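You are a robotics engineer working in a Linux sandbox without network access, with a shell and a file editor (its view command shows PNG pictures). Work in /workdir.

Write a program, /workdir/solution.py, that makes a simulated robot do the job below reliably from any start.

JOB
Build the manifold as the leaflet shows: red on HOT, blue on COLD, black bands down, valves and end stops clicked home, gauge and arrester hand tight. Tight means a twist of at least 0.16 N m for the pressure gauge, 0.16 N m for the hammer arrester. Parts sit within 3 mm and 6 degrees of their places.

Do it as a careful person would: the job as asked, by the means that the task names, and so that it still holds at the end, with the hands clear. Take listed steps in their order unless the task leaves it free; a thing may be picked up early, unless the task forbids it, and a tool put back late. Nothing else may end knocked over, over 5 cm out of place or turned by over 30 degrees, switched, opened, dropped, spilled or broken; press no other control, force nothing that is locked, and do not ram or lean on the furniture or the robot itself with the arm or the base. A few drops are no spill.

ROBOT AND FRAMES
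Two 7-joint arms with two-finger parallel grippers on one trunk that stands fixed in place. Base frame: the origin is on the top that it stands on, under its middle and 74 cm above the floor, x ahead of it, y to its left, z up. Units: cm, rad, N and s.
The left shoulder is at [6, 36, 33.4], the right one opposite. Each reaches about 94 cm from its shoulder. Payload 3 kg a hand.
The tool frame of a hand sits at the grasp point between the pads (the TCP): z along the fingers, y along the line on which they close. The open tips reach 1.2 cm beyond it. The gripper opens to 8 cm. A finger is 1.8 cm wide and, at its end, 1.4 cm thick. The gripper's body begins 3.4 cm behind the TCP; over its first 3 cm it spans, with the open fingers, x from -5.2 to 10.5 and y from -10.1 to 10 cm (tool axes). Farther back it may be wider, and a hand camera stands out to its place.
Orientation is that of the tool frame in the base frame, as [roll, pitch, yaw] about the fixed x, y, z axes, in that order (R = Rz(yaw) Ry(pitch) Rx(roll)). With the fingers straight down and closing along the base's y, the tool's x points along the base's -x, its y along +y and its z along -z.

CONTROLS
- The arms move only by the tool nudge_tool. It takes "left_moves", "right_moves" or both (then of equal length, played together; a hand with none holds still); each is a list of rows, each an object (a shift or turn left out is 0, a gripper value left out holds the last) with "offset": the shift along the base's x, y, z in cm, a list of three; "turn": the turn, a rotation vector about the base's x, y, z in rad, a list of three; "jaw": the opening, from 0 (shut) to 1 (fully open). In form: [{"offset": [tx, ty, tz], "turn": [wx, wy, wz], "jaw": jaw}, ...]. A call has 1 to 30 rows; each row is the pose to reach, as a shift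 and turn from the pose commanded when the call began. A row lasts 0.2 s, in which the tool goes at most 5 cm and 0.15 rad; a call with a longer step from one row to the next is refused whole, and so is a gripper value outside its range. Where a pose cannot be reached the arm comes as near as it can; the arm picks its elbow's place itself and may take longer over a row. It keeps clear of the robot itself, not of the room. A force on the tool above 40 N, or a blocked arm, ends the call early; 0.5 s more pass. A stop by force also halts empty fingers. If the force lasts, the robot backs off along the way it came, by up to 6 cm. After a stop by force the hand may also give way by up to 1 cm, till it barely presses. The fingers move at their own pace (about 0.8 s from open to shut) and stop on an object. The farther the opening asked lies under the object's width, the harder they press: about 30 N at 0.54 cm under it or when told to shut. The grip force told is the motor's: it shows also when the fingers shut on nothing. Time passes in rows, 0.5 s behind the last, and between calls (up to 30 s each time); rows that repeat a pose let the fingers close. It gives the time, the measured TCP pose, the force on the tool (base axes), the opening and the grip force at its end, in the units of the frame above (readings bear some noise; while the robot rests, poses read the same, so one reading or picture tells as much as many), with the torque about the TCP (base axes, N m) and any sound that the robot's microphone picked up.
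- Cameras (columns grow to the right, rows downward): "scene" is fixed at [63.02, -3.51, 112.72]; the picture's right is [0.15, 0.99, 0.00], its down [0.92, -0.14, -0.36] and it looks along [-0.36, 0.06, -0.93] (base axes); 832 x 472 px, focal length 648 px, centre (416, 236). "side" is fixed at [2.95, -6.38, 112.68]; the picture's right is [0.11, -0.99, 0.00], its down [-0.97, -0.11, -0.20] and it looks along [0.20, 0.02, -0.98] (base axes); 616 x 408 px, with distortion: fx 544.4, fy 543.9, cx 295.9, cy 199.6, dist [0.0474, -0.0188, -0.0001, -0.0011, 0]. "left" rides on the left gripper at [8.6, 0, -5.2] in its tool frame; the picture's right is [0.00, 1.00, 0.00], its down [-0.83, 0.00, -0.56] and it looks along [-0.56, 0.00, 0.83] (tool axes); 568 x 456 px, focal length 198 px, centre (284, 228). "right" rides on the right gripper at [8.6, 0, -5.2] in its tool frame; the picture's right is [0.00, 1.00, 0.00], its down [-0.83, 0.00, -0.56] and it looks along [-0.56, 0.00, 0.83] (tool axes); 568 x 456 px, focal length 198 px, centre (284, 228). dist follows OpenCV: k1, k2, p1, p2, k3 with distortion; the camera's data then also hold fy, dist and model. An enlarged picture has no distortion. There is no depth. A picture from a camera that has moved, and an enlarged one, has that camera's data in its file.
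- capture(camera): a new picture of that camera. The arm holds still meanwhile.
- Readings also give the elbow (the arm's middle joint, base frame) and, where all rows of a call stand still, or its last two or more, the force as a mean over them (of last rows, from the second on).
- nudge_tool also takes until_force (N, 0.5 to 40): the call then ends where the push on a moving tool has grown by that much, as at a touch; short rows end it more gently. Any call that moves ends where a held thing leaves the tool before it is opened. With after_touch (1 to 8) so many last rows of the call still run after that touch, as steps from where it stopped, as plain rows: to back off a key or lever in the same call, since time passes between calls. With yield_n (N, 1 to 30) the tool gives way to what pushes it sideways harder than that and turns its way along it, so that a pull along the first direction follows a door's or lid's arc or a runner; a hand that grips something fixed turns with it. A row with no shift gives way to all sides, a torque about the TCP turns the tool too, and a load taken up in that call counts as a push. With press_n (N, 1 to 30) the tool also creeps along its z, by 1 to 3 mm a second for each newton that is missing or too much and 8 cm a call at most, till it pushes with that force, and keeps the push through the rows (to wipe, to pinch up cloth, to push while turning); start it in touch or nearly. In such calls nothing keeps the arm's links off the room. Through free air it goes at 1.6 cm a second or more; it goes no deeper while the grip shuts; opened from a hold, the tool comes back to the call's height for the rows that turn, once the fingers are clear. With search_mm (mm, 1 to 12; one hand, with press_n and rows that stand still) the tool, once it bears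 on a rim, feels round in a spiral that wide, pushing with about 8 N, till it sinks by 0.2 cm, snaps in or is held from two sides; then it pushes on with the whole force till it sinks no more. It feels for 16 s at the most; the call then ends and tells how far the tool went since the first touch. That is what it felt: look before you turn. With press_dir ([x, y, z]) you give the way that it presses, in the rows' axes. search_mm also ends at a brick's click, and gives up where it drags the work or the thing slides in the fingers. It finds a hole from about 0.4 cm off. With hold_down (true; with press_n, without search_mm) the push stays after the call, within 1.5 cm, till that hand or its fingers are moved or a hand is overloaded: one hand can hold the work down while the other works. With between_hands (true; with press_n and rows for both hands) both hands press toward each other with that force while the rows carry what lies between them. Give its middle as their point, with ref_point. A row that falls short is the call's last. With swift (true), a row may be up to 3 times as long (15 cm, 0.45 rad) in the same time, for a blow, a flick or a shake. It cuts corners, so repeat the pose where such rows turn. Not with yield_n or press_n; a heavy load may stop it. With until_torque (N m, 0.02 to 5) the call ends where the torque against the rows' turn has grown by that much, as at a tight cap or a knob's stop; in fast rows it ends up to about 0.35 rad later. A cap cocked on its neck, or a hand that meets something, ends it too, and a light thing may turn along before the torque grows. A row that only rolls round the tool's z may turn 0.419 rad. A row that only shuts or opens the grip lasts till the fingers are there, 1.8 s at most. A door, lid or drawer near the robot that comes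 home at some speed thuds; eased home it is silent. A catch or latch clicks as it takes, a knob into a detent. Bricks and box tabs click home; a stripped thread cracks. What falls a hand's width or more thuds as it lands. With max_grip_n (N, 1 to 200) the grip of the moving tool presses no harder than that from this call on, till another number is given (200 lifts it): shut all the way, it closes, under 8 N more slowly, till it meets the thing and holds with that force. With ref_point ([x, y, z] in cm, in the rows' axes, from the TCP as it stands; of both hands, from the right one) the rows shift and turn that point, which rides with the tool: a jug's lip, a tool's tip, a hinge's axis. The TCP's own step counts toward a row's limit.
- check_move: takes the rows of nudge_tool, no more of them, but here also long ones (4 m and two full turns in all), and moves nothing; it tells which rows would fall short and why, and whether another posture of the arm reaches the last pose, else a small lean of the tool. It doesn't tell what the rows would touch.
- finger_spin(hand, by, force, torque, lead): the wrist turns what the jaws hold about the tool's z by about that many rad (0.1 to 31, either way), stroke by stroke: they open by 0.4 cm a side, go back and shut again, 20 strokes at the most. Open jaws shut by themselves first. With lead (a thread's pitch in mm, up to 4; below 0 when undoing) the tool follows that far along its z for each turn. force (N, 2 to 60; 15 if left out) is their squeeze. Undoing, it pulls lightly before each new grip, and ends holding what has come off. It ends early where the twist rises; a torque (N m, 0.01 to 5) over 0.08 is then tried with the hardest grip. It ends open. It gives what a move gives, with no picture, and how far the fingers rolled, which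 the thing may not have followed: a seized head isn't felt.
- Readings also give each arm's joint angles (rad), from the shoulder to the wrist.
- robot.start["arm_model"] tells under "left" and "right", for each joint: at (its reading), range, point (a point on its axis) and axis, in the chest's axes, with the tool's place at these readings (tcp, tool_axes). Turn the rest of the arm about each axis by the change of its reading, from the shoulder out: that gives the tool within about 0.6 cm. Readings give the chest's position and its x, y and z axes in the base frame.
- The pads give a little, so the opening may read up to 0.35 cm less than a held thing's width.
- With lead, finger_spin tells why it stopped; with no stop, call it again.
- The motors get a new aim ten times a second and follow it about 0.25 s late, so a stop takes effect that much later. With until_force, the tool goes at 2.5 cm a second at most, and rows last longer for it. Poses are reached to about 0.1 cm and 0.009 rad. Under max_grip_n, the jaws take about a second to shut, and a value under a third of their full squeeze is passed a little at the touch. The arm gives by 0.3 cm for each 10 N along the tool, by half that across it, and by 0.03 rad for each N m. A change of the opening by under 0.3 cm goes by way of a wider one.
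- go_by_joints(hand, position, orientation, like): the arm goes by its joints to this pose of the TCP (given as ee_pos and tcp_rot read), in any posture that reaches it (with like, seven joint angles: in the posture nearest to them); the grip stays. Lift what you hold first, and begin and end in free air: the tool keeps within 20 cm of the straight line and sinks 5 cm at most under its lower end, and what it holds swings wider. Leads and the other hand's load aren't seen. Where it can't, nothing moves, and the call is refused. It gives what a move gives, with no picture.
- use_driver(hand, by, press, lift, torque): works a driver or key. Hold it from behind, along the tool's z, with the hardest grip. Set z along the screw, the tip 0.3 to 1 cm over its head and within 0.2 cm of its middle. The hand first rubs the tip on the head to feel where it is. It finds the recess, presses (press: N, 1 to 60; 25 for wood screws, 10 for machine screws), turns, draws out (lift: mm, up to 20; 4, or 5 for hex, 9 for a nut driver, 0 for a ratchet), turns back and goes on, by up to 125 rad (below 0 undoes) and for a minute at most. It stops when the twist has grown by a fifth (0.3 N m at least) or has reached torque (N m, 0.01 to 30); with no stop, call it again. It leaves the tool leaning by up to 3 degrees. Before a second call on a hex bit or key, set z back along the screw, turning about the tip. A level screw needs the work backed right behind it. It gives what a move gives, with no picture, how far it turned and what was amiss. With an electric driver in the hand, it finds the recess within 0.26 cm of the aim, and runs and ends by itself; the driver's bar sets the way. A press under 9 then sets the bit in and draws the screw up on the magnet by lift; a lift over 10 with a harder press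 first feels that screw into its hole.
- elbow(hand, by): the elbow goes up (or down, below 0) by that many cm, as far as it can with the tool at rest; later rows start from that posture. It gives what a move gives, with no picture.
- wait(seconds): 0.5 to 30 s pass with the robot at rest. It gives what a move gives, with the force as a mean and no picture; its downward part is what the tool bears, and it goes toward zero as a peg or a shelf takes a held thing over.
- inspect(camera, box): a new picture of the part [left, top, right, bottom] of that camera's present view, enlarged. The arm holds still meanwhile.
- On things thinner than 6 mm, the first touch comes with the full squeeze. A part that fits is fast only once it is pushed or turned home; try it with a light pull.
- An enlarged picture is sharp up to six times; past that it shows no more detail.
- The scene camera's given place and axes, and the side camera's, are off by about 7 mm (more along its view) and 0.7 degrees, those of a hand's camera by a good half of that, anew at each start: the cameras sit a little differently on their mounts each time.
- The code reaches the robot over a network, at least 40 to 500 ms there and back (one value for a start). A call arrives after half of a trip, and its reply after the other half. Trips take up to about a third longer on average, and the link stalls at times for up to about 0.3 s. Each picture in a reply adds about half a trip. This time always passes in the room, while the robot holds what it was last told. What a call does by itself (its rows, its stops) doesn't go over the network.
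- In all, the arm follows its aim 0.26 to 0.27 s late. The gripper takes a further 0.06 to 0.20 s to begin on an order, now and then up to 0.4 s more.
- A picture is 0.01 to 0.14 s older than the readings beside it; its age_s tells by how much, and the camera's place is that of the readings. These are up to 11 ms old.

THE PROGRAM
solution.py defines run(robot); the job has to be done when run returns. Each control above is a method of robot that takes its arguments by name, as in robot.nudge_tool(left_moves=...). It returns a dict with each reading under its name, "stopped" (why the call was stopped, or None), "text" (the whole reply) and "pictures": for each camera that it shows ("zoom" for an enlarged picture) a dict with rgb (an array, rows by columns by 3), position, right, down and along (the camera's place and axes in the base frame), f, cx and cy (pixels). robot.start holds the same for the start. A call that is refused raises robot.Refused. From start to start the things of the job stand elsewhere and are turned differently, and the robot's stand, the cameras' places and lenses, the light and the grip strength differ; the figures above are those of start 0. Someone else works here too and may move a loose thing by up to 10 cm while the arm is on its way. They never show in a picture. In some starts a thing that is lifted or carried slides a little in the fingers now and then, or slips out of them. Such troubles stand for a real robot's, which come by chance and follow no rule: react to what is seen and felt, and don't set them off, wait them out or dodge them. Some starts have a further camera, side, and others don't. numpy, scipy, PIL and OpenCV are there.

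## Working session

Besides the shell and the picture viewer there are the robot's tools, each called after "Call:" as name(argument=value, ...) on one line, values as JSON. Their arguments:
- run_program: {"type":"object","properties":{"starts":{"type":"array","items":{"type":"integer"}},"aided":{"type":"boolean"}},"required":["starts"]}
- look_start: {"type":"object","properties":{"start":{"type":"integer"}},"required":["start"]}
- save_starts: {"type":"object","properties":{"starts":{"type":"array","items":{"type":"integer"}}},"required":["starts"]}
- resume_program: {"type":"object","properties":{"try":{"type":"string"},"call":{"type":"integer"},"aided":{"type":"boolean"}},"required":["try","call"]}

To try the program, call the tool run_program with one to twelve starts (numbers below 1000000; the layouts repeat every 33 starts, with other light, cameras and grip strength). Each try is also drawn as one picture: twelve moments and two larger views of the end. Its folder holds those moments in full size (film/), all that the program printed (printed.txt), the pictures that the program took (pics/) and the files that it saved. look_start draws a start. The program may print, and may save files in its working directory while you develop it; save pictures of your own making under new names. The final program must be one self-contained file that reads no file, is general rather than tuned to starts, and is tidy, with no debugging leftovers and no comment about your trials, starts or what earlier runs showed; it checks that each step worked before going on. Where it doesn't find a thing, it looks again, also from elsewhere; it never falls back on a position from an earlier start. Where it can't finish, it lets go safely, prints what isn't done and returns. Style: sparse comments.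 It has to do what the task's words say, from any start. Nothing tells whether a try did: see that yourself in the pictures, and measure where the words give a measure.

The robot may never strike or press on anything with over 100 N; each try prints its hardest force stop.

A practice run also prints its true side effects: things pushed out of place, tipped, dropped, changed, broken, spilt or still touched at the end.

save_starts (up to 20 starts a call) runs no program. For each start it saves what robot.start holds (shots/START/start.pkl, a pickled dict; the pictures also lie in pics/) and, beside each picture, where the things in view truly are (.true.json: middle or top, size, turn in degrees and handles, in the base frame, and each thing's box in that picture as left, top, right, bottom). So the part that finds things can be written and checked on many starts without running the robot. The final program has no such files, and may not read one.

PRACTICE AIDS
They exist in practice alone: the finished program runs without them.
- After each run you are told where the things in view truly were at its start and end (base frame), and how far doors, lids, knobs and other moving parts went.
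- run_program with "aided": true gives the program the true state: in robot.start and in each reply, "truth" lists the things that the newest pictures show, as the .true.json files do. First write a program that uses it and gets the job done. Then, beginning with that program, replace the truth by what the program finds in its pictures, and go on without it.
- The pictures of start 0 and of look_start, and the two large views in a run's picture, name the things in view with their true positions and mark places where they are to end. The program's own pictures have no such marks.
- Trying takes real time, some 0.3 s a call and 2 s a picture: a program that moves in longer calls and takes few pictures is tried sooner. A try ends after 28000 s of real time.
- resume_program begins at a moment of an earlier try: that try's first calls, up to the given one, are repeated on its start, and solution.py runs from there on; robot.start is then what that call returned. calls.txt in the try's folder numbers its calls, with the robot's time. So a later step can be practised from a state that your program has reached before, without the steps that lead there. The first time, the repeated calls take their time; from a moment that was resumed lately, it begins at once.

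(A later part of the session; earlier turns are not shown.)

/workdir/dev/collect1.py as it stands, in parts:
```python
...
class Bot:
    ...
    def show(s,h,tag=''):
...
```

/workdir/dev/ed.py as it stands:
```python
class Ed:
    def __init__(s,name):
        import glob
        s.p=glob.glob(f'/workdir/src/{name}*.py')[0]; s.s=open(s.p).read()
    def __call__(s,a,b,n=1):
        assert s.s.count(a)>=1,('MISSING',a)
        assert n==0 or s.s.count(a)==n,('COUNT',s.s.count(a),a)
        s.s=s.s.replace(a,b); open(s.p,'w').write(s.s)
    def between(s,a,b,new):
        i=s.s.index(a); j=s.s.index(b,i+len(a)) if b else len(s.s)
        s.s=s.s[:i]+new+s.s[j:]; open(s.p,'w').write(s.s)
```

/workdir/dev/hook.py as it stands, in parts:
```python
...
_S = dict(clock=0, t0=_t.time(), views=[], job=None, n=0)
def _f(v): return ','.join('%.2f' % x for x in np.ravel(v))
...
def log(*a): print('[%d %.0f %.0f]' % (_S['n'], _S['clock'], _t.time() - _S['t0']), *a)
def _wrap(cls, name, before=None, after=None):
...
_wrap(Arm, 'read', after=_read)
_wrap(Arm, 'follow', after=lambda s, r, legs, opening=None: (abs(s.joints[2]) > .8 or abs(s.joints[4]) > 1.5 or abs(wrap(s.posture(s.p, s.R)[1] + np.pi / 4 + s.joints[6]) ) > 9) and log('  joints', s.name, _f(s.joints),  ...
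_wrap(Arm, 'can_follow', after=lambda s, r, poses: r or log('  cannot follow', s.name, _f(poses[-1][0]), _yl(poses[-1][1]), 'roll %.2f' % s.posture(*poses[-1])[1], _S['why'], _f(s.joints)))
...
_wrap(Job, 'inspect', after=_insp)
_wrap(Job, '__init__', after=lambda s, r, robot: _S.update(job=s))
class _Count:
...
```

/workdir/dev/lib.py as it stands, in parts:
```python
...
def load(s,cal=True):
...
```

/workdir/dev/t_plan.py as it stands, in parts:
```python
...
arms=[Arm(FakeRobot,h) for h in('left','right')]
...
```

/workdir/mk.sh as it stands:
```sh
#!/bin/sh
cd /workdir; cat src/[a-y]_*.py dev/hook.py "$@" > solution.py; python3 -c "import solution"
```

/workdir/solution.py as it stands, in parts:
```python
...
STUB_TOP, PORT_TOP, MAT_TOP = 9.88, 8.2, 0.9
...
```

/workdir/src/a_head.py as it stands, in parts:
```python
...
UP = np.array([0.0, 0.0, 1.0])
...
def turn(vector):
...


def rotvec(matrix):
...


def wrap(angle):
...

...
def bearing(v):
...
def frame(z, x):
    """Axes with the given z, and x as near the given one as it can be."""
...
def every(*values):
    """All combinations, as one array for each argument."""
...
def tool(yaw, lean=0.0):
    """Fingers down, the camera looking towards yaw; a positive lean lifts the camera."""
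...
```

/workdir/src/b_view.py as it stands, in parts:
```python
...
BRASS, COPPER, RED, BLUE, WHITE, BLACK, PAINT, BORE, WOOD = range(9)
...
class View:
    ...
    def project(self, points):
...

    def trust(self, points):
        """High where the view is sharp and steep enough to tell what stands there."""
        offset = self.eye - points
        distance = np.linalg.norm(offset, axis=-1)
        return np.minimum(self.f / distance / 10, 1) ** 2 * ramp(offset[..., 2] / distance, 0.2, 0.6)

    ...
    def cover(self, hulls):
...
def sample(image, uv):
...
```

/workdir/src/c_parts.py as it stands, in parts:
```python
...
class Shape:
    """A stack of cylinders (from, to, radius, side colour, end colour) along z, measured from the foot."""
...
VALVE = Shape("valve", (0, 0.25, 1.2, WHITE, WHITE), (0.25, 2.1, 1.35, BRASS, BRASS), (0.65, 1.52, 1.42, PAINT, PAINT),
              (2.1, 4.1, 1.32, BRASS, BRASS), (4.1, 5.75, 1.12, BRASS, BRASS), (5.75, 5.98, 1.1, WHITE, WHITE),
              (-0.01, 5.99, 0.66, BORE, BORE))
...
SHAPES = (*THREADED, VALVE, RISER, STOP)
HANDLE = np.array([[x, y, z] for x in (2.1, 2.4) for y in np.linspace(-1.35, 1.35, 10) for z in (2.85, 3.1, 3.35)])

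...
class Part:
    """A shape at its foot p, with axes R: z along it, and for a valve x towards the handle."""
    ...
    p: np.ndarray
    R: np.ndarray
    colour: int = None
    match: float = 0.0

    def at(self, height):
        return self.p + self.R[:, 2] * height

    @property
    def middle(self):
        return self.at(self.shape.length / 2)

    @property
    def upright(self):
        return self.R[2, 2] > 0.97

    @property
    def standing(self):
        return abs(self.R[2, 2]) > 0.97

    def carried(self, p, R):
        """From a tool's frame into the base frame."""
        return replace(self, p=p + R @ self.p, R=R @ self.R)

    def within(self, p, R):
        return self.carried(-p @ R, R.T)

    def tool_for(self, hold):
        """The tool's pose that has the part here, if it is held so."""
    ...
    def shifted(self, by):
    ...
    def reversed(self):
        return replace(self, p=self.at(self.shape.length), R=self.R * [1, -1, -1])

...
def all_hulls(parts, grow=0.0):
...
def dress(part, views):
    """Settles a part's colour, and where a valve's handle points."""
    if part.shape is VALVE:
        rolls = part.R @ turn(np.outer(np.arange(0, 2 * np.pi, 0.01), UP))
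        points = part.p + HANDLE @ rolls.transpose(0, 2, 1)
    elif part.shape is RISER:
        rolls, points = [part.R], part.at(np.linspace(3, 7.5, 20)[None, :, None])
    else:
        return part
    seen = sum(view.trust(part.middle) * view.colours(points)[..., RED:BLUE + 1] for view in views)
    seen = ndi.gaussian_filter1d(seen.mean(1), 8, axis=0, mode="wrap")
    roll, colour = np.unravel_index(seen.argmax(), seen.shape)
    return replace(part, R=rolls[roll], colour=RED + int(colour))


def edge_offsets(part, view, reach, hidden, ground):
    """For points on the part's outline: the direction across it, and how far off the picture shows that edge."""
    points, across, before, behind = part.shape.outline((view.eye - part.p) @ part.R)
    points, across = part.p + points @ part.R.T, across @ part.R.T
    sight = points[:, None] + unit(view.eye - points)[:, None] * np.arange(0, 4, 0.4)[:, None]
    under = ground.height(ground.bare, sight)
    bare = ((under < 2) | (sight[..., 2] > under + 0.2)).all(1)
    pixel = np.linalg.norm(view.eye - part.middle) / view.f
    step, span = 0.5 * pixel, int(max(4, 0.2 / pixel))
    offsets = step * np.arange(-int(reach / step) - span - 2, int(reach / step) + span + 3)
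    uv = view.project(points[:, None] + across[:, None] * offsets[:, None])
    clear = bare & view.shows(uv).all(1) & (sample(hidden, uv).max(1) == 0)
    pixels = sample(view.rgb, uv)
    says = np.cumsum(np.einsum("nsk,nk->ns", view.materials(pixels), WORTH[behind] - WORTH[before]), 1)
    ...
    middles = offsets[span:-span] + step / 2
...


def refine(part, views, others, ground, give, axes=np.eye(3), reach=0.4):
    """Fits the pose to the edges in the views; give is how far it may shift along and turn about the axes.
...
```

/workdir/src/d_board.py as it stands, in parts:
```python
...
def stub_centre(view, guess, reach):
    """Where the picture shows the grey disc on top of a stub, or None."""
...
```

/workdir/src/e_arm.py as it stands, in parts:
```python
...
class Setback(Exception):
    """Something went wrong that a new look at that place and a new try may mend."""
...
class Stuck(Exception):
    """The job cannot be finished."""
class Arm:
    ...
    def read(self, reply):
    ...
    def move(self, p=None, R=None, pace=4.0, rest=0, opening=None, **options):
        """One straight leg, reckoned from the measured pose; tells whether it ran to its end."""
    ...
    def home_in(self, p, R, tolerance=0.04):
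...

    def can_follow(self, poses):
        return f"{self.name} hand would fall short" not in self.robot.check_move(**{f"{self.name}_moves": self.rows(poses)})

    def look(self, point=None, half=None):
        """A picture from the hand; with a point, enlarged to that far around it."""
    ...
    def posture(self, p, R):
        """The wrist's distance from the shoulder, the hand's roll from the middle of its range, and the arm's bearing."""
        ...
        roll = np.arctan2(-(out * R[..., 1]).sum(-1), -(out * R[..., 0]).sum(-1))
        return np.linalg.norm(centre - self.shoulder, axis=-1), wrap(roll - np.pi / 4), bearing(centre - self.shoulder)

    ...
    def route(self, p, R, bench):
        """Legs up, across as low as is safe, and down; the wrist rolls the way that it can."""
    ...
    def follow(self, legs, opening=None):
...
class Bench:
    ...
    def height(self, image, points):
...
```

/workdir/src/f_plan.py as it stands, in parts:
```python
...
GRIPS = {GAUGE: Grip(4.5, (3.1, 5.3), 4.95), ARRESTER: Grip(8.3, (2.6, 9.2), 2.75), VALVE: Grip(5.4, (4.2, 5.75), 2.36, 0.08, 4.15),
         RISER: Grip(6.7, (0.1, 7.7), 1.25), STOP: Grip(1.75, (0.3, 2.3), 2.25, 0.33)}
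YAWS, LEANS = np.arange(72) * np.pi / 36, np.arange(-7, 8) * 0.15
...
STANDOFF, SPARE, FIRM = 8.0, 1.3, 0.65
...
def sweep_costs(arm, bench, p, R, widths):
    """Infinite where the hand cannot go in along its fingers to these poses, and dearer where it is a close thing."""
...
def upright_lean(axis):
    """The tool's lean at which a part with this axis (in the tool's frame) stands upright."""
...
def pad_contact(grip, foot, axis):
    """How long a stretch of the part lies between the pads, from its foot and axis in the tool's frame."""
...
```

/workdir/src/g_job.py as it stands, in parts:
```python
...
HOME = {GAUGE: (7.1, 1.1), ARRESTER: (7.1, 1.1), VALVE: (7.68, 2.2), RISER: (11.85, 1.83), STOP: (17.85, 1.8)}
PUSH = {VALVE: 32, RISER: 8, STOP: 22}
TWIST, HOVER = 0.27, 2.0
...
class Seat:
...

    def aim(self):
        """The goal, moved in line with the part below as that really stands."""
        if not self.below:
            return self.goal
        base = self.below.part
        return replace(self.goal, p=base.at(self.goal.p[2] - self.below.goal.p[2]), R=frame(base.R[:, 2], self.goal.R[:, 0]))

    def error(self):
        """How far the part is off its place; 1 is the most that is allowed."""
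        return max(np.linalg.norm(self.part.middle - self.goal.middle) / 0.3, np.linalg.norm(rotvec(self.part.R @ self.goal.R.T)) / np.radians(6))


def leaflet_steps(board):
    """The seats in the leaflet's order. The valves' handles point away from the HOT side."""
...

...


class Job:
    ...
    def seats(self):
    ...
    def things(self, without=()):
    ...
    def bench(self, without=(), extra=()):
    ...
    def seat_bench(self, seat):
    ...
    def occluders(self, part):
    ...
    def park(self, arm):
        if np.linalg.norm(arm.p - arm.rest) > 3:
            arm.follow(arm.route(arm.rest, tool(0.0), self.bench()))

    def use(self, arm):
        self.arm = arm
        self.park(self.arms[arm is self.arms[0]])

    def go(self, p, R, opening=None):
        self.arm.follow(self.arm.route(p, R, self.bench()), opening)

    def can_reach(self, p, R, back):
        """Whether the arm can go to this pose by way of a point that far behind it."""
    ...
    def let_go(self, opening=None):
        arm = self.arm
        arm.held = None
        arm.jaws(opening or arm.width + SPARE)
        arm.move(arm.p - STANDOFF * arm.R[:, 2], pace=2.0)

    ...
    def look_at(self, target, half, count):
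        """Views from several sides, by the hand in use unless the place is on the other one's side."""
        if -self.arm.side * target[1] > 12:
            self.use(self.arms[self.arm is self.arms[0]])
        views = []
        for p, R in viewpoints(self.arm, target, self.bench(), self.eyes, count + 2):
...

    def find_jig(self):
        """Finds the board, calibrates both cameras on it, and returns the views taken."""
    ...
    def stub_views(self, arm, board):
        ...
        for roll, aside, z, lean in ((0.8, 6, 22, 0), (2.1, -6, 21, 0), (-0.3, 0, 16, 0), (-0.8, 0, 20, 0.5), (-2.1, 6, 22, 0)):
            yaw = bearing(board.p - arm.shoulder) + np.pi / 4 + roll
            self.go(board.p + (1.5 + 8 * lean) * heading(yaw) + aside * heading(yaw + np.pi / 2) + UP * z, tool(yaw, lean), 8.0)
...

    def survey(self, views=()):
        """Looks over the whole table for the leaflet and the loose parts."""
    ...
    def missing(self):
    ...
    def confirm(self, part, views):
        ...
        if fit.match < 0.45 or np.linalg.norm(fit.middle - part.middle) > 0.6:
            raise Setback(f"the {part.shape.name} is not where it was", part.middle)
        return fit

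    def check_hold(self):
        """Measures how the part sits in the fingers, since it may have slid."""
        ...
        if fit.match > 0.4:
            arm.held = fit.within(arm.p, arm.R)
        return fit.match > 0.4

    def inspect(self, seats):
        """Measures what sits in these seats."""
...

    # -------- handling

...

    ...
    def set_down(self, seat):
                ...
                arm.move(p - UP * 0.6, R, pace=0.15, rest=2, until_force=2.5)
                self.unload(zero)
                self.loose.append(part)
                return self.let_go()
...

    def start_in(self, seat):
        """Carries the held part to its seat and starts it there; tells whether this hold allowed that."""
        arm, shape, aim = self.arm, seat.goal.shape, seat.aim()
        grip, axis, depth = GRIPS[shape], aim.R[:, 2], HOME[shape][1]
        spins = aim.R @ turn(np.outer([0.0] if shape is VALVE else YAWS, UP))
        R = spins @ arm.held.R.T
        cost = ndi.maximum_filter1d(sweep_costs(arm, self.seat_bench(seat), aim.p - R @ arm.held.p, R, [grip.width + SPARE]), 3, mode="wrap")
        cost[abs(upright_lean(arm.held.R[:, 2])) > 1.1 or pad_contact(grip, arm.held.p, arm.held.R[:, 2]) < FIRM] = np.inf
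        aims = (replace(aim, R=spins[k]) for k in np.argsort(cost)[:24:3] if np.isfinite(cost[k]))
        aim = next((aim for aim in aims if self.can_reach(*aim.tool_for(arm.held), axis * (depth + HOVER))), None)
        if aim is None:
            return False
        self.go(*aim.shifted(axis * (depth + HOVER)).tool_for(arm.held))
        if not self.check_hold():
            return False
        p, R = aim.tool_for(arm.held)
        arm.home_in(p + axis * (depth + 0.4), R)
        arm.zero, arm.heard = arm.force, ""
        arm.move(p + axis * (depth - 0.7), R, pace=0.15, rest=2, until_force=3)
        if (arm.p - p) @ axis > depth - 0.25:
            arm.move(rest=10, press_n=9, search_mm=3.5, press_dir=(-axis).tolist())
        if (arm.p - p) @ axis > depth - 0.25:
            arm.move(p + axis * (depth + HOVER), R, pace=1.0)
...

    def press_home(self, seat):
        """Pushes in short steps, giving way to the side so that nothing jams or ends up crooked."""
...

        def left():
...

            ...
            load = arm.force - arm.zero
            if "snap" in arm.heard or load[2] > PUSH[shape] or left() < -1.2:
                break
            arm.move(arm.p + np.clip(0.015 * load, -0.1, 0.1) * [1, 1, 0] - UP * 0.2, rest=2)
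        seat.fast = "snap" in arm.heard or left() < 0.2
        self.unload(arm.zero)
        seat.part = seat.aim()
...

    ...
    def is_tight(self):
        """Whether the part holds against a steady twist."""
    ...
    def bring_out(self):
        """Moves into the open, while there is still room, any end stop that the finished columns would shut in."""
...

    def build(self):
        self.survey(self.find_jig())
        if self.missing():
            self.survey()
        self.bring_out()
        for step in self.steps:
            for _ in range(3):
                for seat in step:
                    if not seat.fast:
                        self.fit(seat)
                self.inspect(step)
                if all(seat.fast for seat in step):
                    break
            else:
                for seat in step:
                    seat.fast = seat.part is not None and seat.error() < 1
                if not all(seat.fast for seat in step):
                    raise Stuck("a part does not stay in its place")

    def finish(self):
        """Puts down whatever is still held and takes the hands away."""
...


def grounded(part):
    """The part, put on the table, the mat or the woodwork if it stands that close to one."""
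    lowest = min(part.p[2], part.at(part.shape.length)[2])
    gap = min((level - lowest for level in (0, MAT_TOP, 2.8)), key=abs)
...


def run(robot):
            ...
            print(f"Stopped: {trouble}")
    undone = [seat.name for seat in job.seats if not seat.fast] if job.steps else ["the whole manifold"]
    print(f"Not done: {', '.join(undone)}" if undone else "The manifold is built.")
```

```bash
cd /workdir; cat > /tmp/e1.py <<'EOF'
exec(open('/workdir/dev/ed.py').read())
e=Ed('c_')
e("HANDLE = np.array([[x, y, z] for x in (2.1, 2.4) for y in np.linspace(-1.35, 1.35, 10) for z in (2.85, 3.1, 3.35)])",
'''HANDLE = Shape("handle", (0, 3.0, 0.15, PAINT, PAINT), (0.12, 2.88, 0.29, PAINT, PAINT))
HANDLE_POINTS = np.array(every([2.05, 2.35], np.linspace(-1.35, 1.35, 10), [2.85, 3.1, 3.35])).T''')
e("part.p + HANDLE @ rolls","part.p + HANDLE_POINTS @ rolls")
e("def edge_offsets(",'''def true_handle(part, views, others, ground):
    """A valve turned a little, to where the edges of its handle show."""
    if part.shape is not VALVE:
        return part
    guess = Part(HANDLE, np.array([2.2, -1.5, 3.1]), frame([0, 1, 0], UP)).carried(part.p, part.R)
    handle = refine(guess, views, others, ground, (0.15, 0.3, 0.03, 0.01, 0.01, 0.15), part.R, 0.3).within(part.p, part.R)
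    angle = 0.7 * bearing(handle.middle) + 0.3 * (bearing(handle.R[:, 2]) - np.pi / 2)
    return replace(part, R=part.R @ turn(UP * angle)) if handle.match > 0.55 else part


def edge_offsets(''')
e=Ed('b_')
e("    def trust(self, points):",'''    def onto(self, uv, z):
        """Where the line of sight through a pixel comes down to that height."""
        ray = self.axes @ np.r_[uv - self.centre, self.f]
        return self.eye + ray * (z - self.eye[2]) / ray[2]

    def trust(self, points):''')
e=Ed('e_')
e("wrap(roll - np.pi / 4)","wrap(roll + np.pi / 4)")
e("    def can_follow(self, poses):",'''    @property
    def contorted(self):
        return abs(self.joints[2]) > 1.0 or abs(self.joints[4]) > 2.0

    def unwind(self):
        """Back to the elbow-up posture, with the tool where it is."""
        like = [-bearing(self.p - self.shoulder), 0, 0, 2.1, 0, 1.1, 0]
        try:
            self.read(self.robot.go_by_joints(hand=self.name, position=self.p.tolist(), orientation=Rot.from_matrix(self.R).as_euler("xyz").tolist(), like=like))
        except self.robot.Refused as refusal:
            print(f"The {self.name} arm keeps its posture: {refusal}")

    def can_follow(self, poses):''')
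e=Ed('g_')
e("+ np.pi / 4 + roll","- np.pi / 4 + roll")
e.between('''    def aim(self):''','''def leaflet_steps''','''    def aim(self):
        """The goal, moved over the mouth of the part below as that really stands."""
        if not self.below:
            return self.goal
        return self.goal.shifted((self.below.part.top - self.goal.p) * [1, 1, 0])

    def error(self):
        """How far the part is off its place sideways or turned; 1 is the most that is allowed."""
        offset = self.part.top - self.goal.top if self.below else self.part.middle - self.goal.middle
        return max(np.hypot(*offset[:2]) / 0.3, np.linalg.norm(rotvec(self.part.R @ self.goal.R.T)) / np.radians(6))


''')
e('''        if np.linalg.norm(arm.p - arm.rest) > 3:
            arm.follow(arm.route(arm.rest, tool(0.0), self.bench()))
''','''        if np.linalg.norm(arm.p - arm.rest) > 3:
            arm.follow(arm.route(arm.rest, tool(0.0), self.bench()))
        if arm.contorted:
            arm.unwind()
''')
e('''        self.park(self.arms[arm is self.arms[0]])

''','''        self.park(self.arms[arm is self.arms[0]])
        if arm.contorted:
            self.park(arm)

''')
e('''        if -self.arm.side * target[1] > 12:
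            self.use(self.arms[self.arm is self.arms[0]])
''','''        self.use(self.arm if -self.arm.side * target[1] < 12 else self.arms[self.arm is self.arms[0]])
''')
e('''            raise Setback(f"the {part.shape.name} is not where it was", part.middle)
        return fit
''','''            raise Setback(f"the {part.shape.name} is not where it was", part.middle)
        return true_handle(fit, views, self.occluders(part), self.ground)
''')
e("arm.held = fit.within(arm.p, arm.R)","arm.held = true_handle(fit, [view], others, self.ground).within(arm.p, arm.R)")
e.between("    def inspect(self, seats):","    # -------- handling",'''    def track(self, views, pairs=()):
        """Follows the board, which slides easily, by its bare stubs and by pairs of expected and seen points."""
        arm, pairs = self.arm, list(pairs)
        stubs = [seat.goal.at(STUB_TOP - seat.goal.p[2]) for seat in self.seats if seat.goal.shape is VALVE and not seat.part]
        hulls = all_hulls(self.things() + ([arm.held.carried(arm.p, arm.R)] if arm.held else []), 0.5)
        for view in views:
            hidden = view.cover([hull for hull in hulls if hull[:, 2].max() > STUB_TOP]).view(np.uint8)
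            found = [(stub, stub_centre(view, stub, 0.8)) for stub in stubs if not sample(hidden, view.project(stub))]
            pairs += [(stub, view.onto(uv, STUB_TOP)) for stub, uv in found if uv is not None]
        if not pairs:
            return
        expected, seen = np.array(pairs).transpose(1, 0, 2) - self.board.p

        def misfit(x):
            return np.r_[np.ravel((expected @ turn(UP * x[2]).T - seen)[:, :2] + x[:2]), 0.2 * x[:2], 4 * x[2]]

        x = least_squares(misfit, np.r_[np.median(seen - expected, 0)[:2], 0], loss="soft_l1", f_scale=0.04).x
        R = turn(UP * x[2])
        p = self.board.p + np.r_[x[:2], 0] - R @ self.board.p
        for seat in self.seats:
            seat.goal, seat.part = seat.goal.carried(p, R), seat.part and seat.part.carried(p, R)

    def inspect(self, seats):
        """Measures what sits in these seats."""
        middle = np.mean([seat.goal.middle for seat in seats], 0)
        views = self.look_at(middle, 4 + max(np.linalg.norm(seat.goal.p - middle) for seat in seats), 3)
        self.track(views)
        fits = {}
        for seat in seats:
            aim, others = seat.aim(), self.occluders(seat.part or seat.aim())
            tries = [refine(aim.shifted(UP * rise), views, others, self.ground, (0.2, 0.2, 0.5, 0.04, 0.04, 0.01)) for rise in (0, 0.7, 1.4)]
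            fit = max(tries, key=lambda fit: fit.match - 0.1 * (fit.p - aim.p)[2])
            fits[seat] = true_handle(dress(fit, views), views, others, self.ground) if fit.match > 0.4 else None
        valves = [(seat.goal.at(1.5), fit.at(1.5)) for seat, fit in fits.items() if fit and seat.fast and fit.shape is VALVE]
        if len(valves) > 2:
            self.track([], valves)
        for seat, fit in fits.items():
            seat.part, seat.fast = fit, seat.fast and fit is not None and (fit.p - seat.goal.p)[2] < 0.35

''')
e.between("    def start_in(self, seat):","        arm.home_in(p + axis * (depth + 0.4), R)",'''    def start_in(self, seat):
        """Carries the held part to its seat and starts it there; tells whether this hold allowed that."""
        arm, shape, aim = self.arm, seat.goal.shape, seat.aim()
        grip, depth = GRIPS[shape], HOME[shape][1]
        spins = turn(np.outer([0.0] if shape is VALVE else YAWS, UP))
        R = spins @ aim.R @ arm.held.R.T
        cost = ndi.maximum_filter1d(sweep_costs(arm, self.seat_bench(seat), aim.p - R @ arm.held.p, R, [grip.width + SPARE]), 3, mode="wrap")
        cost[abs(upright_lean(arm.held.R[:, 2])) > 1.1 or pad_contact(grip, arm.held.p, arm.held.R[:, 2]) < FIRM] = np.inf

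        def pose(spin, rise=0.0):
            return replace(seat.aim(), R=spin @ seat.goal.R).shifted(UP * rise).tool_for(arm.held)

        spin = next((spins[k] for k in np.argsort(cost)[:24:3] if np.isfinite(cost[k]) and self.can_reach(*pose(spins[k]), UP * (depth + HOVER))), None)
        if spin is None:
            return False
        self.go(*pose(spin, depth + HOVER))
        if not seat.below:
            self.track([arm.look()])
        if not self.check_hold():
            return False
        p, R = pose(spin)
''')
e.between("        arm.home_in(p + axis * (depth + 0.4), R)","    def press_home",'''        arm.home_in(p + UP * (depth + 0.4), R)
        arm.zero, arm.heard = arm.force, ""
        arm.move(p + UP * (depth - 0.7), R, pace=0.15, rest=2, until_force=3)
        if (arm.p - p)[2] > depth - 0.25:
            arm.move(rest=10, press_n=9, search_mm=3.5, press_dir=[0, 0, -1])
        if (arm.p - p)[2] > depth - 0.25:
            arm.move(p + UP * (depth + HOVER), R, pace=1.0)
            return False
        return True

''')
e('''            if "snap" in arm.heard or load[2] > PUSH[shape] or left() < -1.2:''','''            if seat.fast or "snap" in arm.heard or load[2] > PUSH[shape] or left() < -1.2:''')
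e('''        seat.fast = "snap" in arm.heard or left() < 0.2
''','''        seat.fast = seat.fast or "snap" in arm.heard or left() < 0.2
''')
e.between("            arm.held = None\n            for _ in range(9):","        else:\n            self.unload",'''            arm.held, middle = None, arm.R
            for _ in range(9):
                arm.read(self.robot.finger_spin(hand=arm.name, by=2 * np.pi, lead=1.4, torque=TWIST))
                if "no room" in arm.stopped:
                    arm.move(R=middle)
                elif arm.stopped and self.is_tight():
                    seat.part, seat.fast = seat.goal, True
                    break
''')
e.between("    def build(self):","    def finish(self):",'''    def build(self):
        self.survey(self.find_jig())
        if self.missing():
            self.survey()
        self.bring_out()
        for step in self.steps:
            todo = step
            for limit in (0.8, 0.9, 1.0, np.inf, np.inf):
                for seat in todo:
                    self.fit(seat)
                self.inspect(step)
                todo = [seat for seat in step if not seat.fast or seat.error() > limit]
                if not todo:
                    break
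            else:
                raise Stuck(f"the {todo[0].name} does not stay in its place")

''')
e("if not seat.fast] if job.steps","if not seat.fast or seat.error() > 1] if job.steps")
e=Ed('c_')
e('''    @property
    def upright(self):''','''    @property
    def top(self):
        return self.at(self.shape.length)

    @property
    def upright(self):''')
e("p=self.at(self.shape.length), R=self.R * [1, -1, -1]","p=self.top, R=self.R * [1, -1, -1]")
e=Ed('g_')
e("part.at(part.shape.length)[2]","part.top[2]")
e=Ed('../dev/hook')
e("_wrap(Job, '__init__'","""_wrap(Job, 'track', before=lambda s, *a: _S.update(g=s.seats[3].goal), after=lambda s, r, *a: np.linalg.norm(s.seats[3].goal.p - _S['g'].p) > .04 and log('  track', _f(s.seats[3].goal.p - _S['g'].p), '%.4f' % (bearing(-s.seats[3].goal.R[:, 0]) - s.board.yaw)))
_wrap(Arm, 'unwind', before=lambda s: log('  unwind', s.name, _f(s.joints)), after=lambda s, r: log('   ->', _f(s.joints)))
_wrap(Job, '__init__'""")
e("or abs(wrap(s.posture(s.p, s.R)[1] + np.pi / 4 + s.joints[6]) ) > 9","")
EOF
python3 /tmp/e1.py && ./mk.sh; grep -n "Refused" src/*.py; sed -n 1,60p dev/t_plan.py
```

```text
src/e_arm.py:79:        except self.robot.Refused as refusal:
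src/g_job.py:525:        except (Setback, Stuck, robot.Refused) as trouble:
exec(open('dev/lib.py').read())
arms=[Arm(FakeRobot,h) for h in('left','right')]
FT={GAUGE:7.1,ARRESTER:7.1,VALVE:7.68,RISER:11.85,STOP:17.85}
for s in [int(a) for a in sys.argv[1:]] or ST:
    c=pickle.load(open(f'/workdir/dev/cal{s}.pkl','rb')); b=Board(c['board'][0]*[1,1,0],0); ps=[p for p in parts_of(s) if p.p[1]>-44]
    for p in ps:
        if p.upright: p.p[2]=min((0,.9,2.8),key=lambda l:abs(l-p.p[2]-.2))
    fixed=TRUNK+[b.at(MAT)]+[b.at(w) for w in WOODWORK+TRAY]+all_hulls(b.fittings())+[b.at(box([19.8+.5*(t-1)-.3,-19,0],[50,28,t])) for t in range(1,26)]
    seats=[(GAUGE,None,COLD,PORT_Y),(ARRESTER,None,HOT,PORT_Y)]+[(sh,c,x,y) for sh in(VALVE,RISER,STOP) for c,x in((RED,HOT),(BLUE,COLD)) for y in(7,0,-7)]
    placed=[]; t0=time.time(); line=''
    for sh,col,x,y in seats:
        goal=Part(sh,b.at([x,y,FT[sh]]),turn(UP*np.pi)); t=time.time()
        cand=[p for p in ps if p.shape is sh and p.colour in(None,col)]
        if not cand: print('  no',sh.name); continue
        B0=Bench(fixed+all_hulls(ps+[q for q in placed if np.linalg.norm((q.p-goal.p)[:2])>2])); sc={a:seat_costs(a,goal,B0) for a in arms}
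        p=cand[0]; ps.remove(p); B=Bench(fixed+all_hulls(ps+placed))
        for n in range(3):
            g=[next(grasps(a,p,B,sc[a]),None) for a in arms]
            if min([x.cost for x in g if x]+[99])>6: g+=[next(grasps(a,p,B,sc[a],False),None) for a in arms]
            g=min([x for x in g if x],key=lambda x:x.cost,default=None)
            if g is None or g.cost>5: print('  ',s,p.shape.name,p.middle.round(1),'' if p.upright else p.R[:,2].round(1),g and (g.arm.name,round(float(g.cost),1),yl(g.R),p.within(g.p,g.R).at(GRIPS[p.shape].height).round(1),g.arm.margin(hand_points(g.opening),g.p[None],g.R[None])),'%.1f'%(time.time()-t))
            if g is None: break
            line+=' %s%.2f'%(g.arm.name[0],yl(g.R)[1])
            h=p.within(g.p,g.R); lu=upright_lean(h.R[:,2])
            if g.cost<8 or (abs(lu)<1 and sh is not VALVE and pad_contact(GRIPS[sh],h.p,h.R[:,2])>FIRM): break
            g.arm.held=h; h.p[1]=0; g.arm.p=g.p; n=0; g2=None
            for pp,RR,q in resting_places(g.arm,B,b):
                n+=1; g2=next(grasps(g.arm,q,B,sc[g.arm],True,DIRECT if q.upright else STAND_UP),None)
                if g2: break
            g.arm.held=None
            print('      ->',n,g2 and (q.middle.round(1),yl(RR),q.R[:,2].round(1),'then',round(g2.cost,1),yl(g2.R)),'%.1f'%(time.time()-t))
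            if not g2: break
            p=q
        placed.append(goal)
    print(s,line.replace('0.00','0').replace('0.','.'),'%.0f s'%(time.time()-t0))
```

```bash
cd /workdir; cat > /tmp/e1.py <<'EOF'
exec(open('/workdir/dev/ed.py').read())
e=Ed('../dev/hook')
e("            if k == 'check_move'","            if o.get('truth'): _S['truth'] = o['truth']\n            if k == 'check_move'")
e(" + ' m%.2f' % s.part.match))",""" + ' m%.2f' % s.part.match),
            *['| T %s y%d t%d' % (_f(np.array(t['centre']) - s.goal.middle - .5 * s.goal.R[:, 0] * (s.goal.shape is VALVE)), t['yaw'], t['tilt']) for t in _S.get('truth', []) if 'centre' in t and np.linalg.norm(t['centre'] - s.goal.middle) < 1.5])""")
EOF
python3 /tmp/e1.py; ./mk.sh; timeout 550 python3 dev/t_plan.py 0 3 11 12 18 21 23 2>&1 | cut -c1-200
```

```text
  no arrester
   0 end stop [ 17.3 -36.8   2.1]  ('right', 10.8, (-0.07, 0.96), array([-0.5, -0. ,  0.7]), array([-0.036])) 2.9
0  l0 l.75 l.45 l.30 l.60 l.75 l.45 r0 r0 r.15 r0 r0 r0 r0 r.45 r.96 l.15 r.45 r.45 18 s
   3 gauge [46.5 32.1  3.3] [-0.  1.  0.] ('left', 14.7, (1.59, 0.5), array([-0.8,  0. ,  0.3]), array([9.])) 1.0
      -> 1 (array([15.5, 18. ,  2.5]), (-0.79, 0.51), array([ 0.7, -0.7,  0. ]), 'then', np.float64(9.2), (-0.79, 0.8)) 1.2
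   3 gauge [15.5 18.   2.5] [ 0.7 -0.7  0. ] ('left', 9.2, (-0.79, 0.8), array([-0.,  0., -0.]), array([8.241])) 1.9
   3 end stop [ 19.5 -32.4   0.9] [1. 0. 0.] ('right', 24.9, (-0.16, 0.65), array([-0.7, -2.2,  0.4]), array([-0.025])) 0.5
3  l.50 l.80 l0 l.15 l.45 l.15 l.45 l.45 l.15 r0 r0 r0 r0 r0 r0 r.30 r.15 r.60 r0 r.65 r0 17 s
   11 end stop [ 40.9 -21.6   1.9] [-0.2  0.8  0.5] None 3.6
11  l0 l0 l.45 l.75 l.30 l.45 l.75 l.45 r0 r0 r.15 r0 r0 r0 l.15 r.90 r.45 r.60 r.60 21 s
   12 gauge [51.5 20.   2.8] [0.9 0.  0.3] ('right', 14.7, (0.02, 0.2), array([ 0., -0.,  0.]), array([9.])) 1.0
      -> 1 (array([ 15.5, -13. ,   2.5]), (0.26, 0.52), array([1. , 0.3, 0. ]), 'then', np.float64(9.9), (0.26, 0.65)) 1.1
   12 gauge [ 15.5 -13.    2.5] [1.  0.3 0. ] ('right', 9.9, (0.26, 0.65), array([0., 0., 0.]), array([9.612])) 1.6
   12 end stop [ 38.9 -32.5   2.8] [0.7 0.6 0.3] None 3.7
12  r.20 r.65 l0 l.60 l0 l.15 l.30 l.45 l.15 r0 r0 r0 r0 r0 r0 r.88 r.30 r0 r.45 r.15 27 s
   18 arrester [56.1 38.   1.3] [ 1. -0. -0.] ('left', 21.8, (-0.04, 0.0), array([-3. , -0. ,  0.8]), array([9.])) 6.6
      -> 12 None 6.7
   18 end stop [49.6 -5.9  2.1]  None 2.2
   18 end stop [ 14.2 -21.6   1.1] [ 1.   0.  -0.1] ('left', 21.9, (-3.1, -0.05), array([0.5, 0. , 0.4]), array([9.])) 1.6
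      -> 9 (array([ 22.5, -24. ,   2. ]), (0.0, 0.03), array([-1.,  0., -0.]), 'then', np.float64(8.9), (-3.14, 0.8)) 1.7
   18 end stop [ 22.5 -24.    2. ] [-1.  0. -0.] ('left', 7.5, (0.0, -0.5), array([ 0.5, -0. ,  0.3]), array([9.])) 2.3
18  l0 l0 l.75 l.45 l.30 l.45 l.75 l.45 r0 r0 r.15 r0 r0 r0 r0 r.75 r.45 r.60 l-.05 l-.50 23 s
   21 end stop [ 17.1 -37.2   1.2]  ('right', 21.0, (0.52, 0.8), array([-0.5,  2.2,  0.7]), array([-0.283])) 2.9
21  l0 l0 l0 l.60 l0 l.15 l.45 l.15 r0 r0 r0 r0 r0 r0 r.45 r.60 l.15 r.80 r.15 r.60 19 s
   23 end stop [ 16.9 -35.8   1.2]  ('right', 28.4, (-0.61, 0.8), array([-0.2, -2.2,  1. ]), array([-0.229])) 4.6
23  l0 l0 l0 l.15 l.60 r0 l.60 l0 r0 r0 r0 r0 r0 r0 r0 r.80 r.75 r.15 r.45 r0 19 s
```

Call:
run_program(starts=[15,16,2,25,0,3,14,23], aided=true)

```text
start 15: the simulator could not run this start; take another

start 16: the simulator could not run this start; take another

start 2: the simulator could not run this start; take another

start 25: the simulator could not run this start; take another

start 0: the simulator could not run this start; take another

start 3: the simulator could not run this start; take another

start 14: the simulator could not run this start; take another

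start 23: the simulator could not run this start; take another
```

```bash
cd /workdir; ls -t runs | head -5; python3 -c "import solution; print('ok')"; free -m; df -h /workdir | tail -1
```

```text
025_start15
024_start9
023_start2
022_start23
021_start3
ok
               total        used        free      shared  buff/cache   available
Mem:            3991         383        3534          13         294        3608
Swap:              0           0           0
/dev/vda        252G  2.5G   79G   4% /
```

Call:
run_program(starts=[15], aided=true)

```text
start 15: the program ran to its end; ended at 1915 s after 1102 calls; force stops 1, the hardest at 43 N; side effects: none; picture: runs/027_start15/film.png
truly, at the start (base frame, cm): red riser pipe middle [45.0, -34.5, 4.8], turned -90.0 degrees; blue riser pipe middle [45.0, -27.5, 4.8], turned -90.0 degrees; blue riser pipe middle [45.0, -20.5, 4.8], turned -90.0 degrees; red riser pipe middle [37.5, -34.5, 4.8], turned -90.0 degrees; blue riser pipe middle [37.5, -27.5, 4.8], turned -90.0 degrees; red riser pipe middle [37.5, -20.5, 4.8], turned -90.0 degrees; red stop valve middle [23.5, 39.0, 3.9], turned -90.0 degrees; blue stop valve middle [23.5, 32.0, 3.9], turned -90.0 degrees; blue stop valve middle [23.5, 25.0, 3.9], turned -90.0 degrees; red stop valve middle [33.1, 38.9, 3.9], turned -170.0 degrees; blue stop valve middle [31.0, 32.0, 3.9], turned -90.0 degrees; red stop valve middle [31.0, 25.0, 3.9], turned -90.0 degrees; push-fit end stop middle [21.9, -17.4, 2.2], turned -77.0 degrees; push-fit end stop middle [23.8, -28.4, 2.2], turned -75.0 degrees; push-fit end stop middle [24.5, -41.4, 2.2], turned 167.0 degrees; push-fit end stop middle [45.1, -16.9, 2.2], turned 95.0 degrees
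truly, at the end (base frame, cm): red riser pipe middle [37.2, 5.5, 15.7], turned -36.0 degrees; blue riser pipe middle [27.8, 5.6, 15.8], turned -41.0 degrees; blue riser pipe middle [27.7, -1.5, 15.8], turned -53.0 degrees; red riser pipe middle [37.3, -8.1, 15.8], turned -62.0 degrees; blue riser pipe middle [27.8, -8.5, 15.8], turned -52.0 degrees; red riser pipe middle [37.3, -1.4, 15.8], turned -57.0 degrees; red stop valve middle [36.7, -8.4, 10.7], turned -92.0 degrees; blue stop valve middle [27.2, -8.4, 10.7], turned -92.0 degrees; blue stop valve middle [27.2, -1.4, 10.7], turned -93.0 degrees; red stop valve middle [36.8, -1.4, 10.7], turned -92.0 degrees; blue stop valve middle [27.2, 5.6, 10.7], turned -90.0 degrees; red stop valve middle [36.8, 5.6, 10.7], turned -90.0 degrees; push-fit end stop middle [27.8, 5.6, 19.2], turned -89.0 degrees; push-fit end stop middle [27.7, -1.5, 19.2], turned -112.0 degrees; push-fit end stop middle [37.4, -7.7, 19.1], turned 177.0 degrees; push-fit end stop middle [27.8, -8.5, 19.1], turned -163.0 degrees
1,-0.00 m0.94 y0.14 l0.01
[955 1717 1705]   start_in end stop 3 on COLD True 0.09,-0.08,1.19 F 0.39,0.11,0.63
[962 1726 1720]   heard snap
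[962 1726 1720]   unload from -1.14,0.94,6.58 foot 27.93,-8.47,17.86
[972 1742 1737]   joints right -0.49,-0.68,1.25,2.39,0.72,1.12,2.06 36.50,-1.38,28.09 y-1.75 l0.00 roll -1.81
[977 1748 1742]   joints right -1.69,-0.54,2.15,1.69,0.63,1.61,0.32 48.48,2.51,27.98 y-0.00 l0.45 roll 0.09
[981 1754 1745]   joints right -0.38,-1.10,1.19,2.49,0.99,1.41,1.62 28.47,-1.47,27.96 y-1.39 l-0.00 roll -1.60
[982 1754 1747] inspect v114 end stop 1 on HOT True d -0.04,0.00,-0.15 r 0.04,-0.13,-0.00 m0.92
[982 1754 1747] inspect v114 end stop 2 on HOT True d -0.01,0.00,-0.08 r -0.04,-0.41,0.00 m0.81
[982 1754 1747] inspect v114 end stop 3 on HOT False None | T 0.09,0.77,-0.00 y177 t6
[982 1754 1747] inspect v114 end stop 1 on COLD True d 0.12,0.08,-0.05 r 0.00,0.11,0.00 m0.97 | T 0.11,0.08,0.10 y-89 t0
[982 1754 1747] inspect v114 end stop 2 on COLD True d 0.04,-0.04,-0.08 r -0.26,-0.56,-0.00 m0.92 | T 0.00,-0.02,0.10 y-112 t0
[982 1754 1747] inspect v114 end stop 3 on COLD True d 0.08,-0.02,-0.17 r -0.06,-0.08,-0.00 m0.90 | T 0.09,-0.02,-0.00 y-163 t0
[1009 1789 1772]   joints right 0.01,-1.38,1.14,2.82,1.11,1.52,0.65 18.54,-7.48,24.03 y-0.35 l-0.00 roll -0.72
[1017 1802 1780]   joints right -1.28,-0.86,1.66,2.04,0.94,1.21,2.07 53.56,-4.49,24.06 y-2.10 l0.01 roll -1.89
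[1022 1809 1784]   joints right -2.05,-0.72,2.13,1.48,0.78,1.71,0.37 61.44,-8.42,27.99 y-0.35 l0.45 roll 0.01
[1042 1834 1805] search 32.50,-1.48,0.00 60 views 115 12 [0, 0, 0, 0, 0] missing ['end stop 3 on HOT']
[1057 1854 1820]   cannot follow left 45.52,30.51,24.00 y1.05 l0.00 roll 1.97 ['row 3, 4, 5 (row 3: joint 2, 7 at its end (1 is at the shoulder); short by 0.2 cm and 0.506 rad; another postu'] 0.31,-0.21,-0.28,2.56,-0.09,0.79,-2.34
[1075 1880 1838]   joints right -0.42,-1.12,0.98,2.83,0.83,1.75,-0.14 22.49,-19.46,23.91 y-0.00 l0.45 roll 0.16
[1079 1884 1841]   joints right -0.42,-0.92,1.24,2.35,0.74,1.74,-0.34 22.55,-3.51,27.96 y0.69 l0.45 roll 0.42
[1085 1893 1847]   joints right -1.20,0.05,1.11,2.26,0.23,1.23,0.50 50.51,-35.53,23.93 y-0.69 l0.45 roll 0.15
[1089 1898 1850]   joints right -0.64,-0.61,0.91,2.71,0.60,0.93,-0.56 42.42,-27.42,24.01 y0.34 l-0.00 roll 0.90
[1100 1909 1859] search 32.50,-1.48,0.00 60 views 127 12 [0, 0, 0, 0, 0] missing ['end stop 3 on HOT']
Stopped: no end stop is in sight and in reach
Not done: end stop 3 on HOT
[1102 1915 1863] end
```

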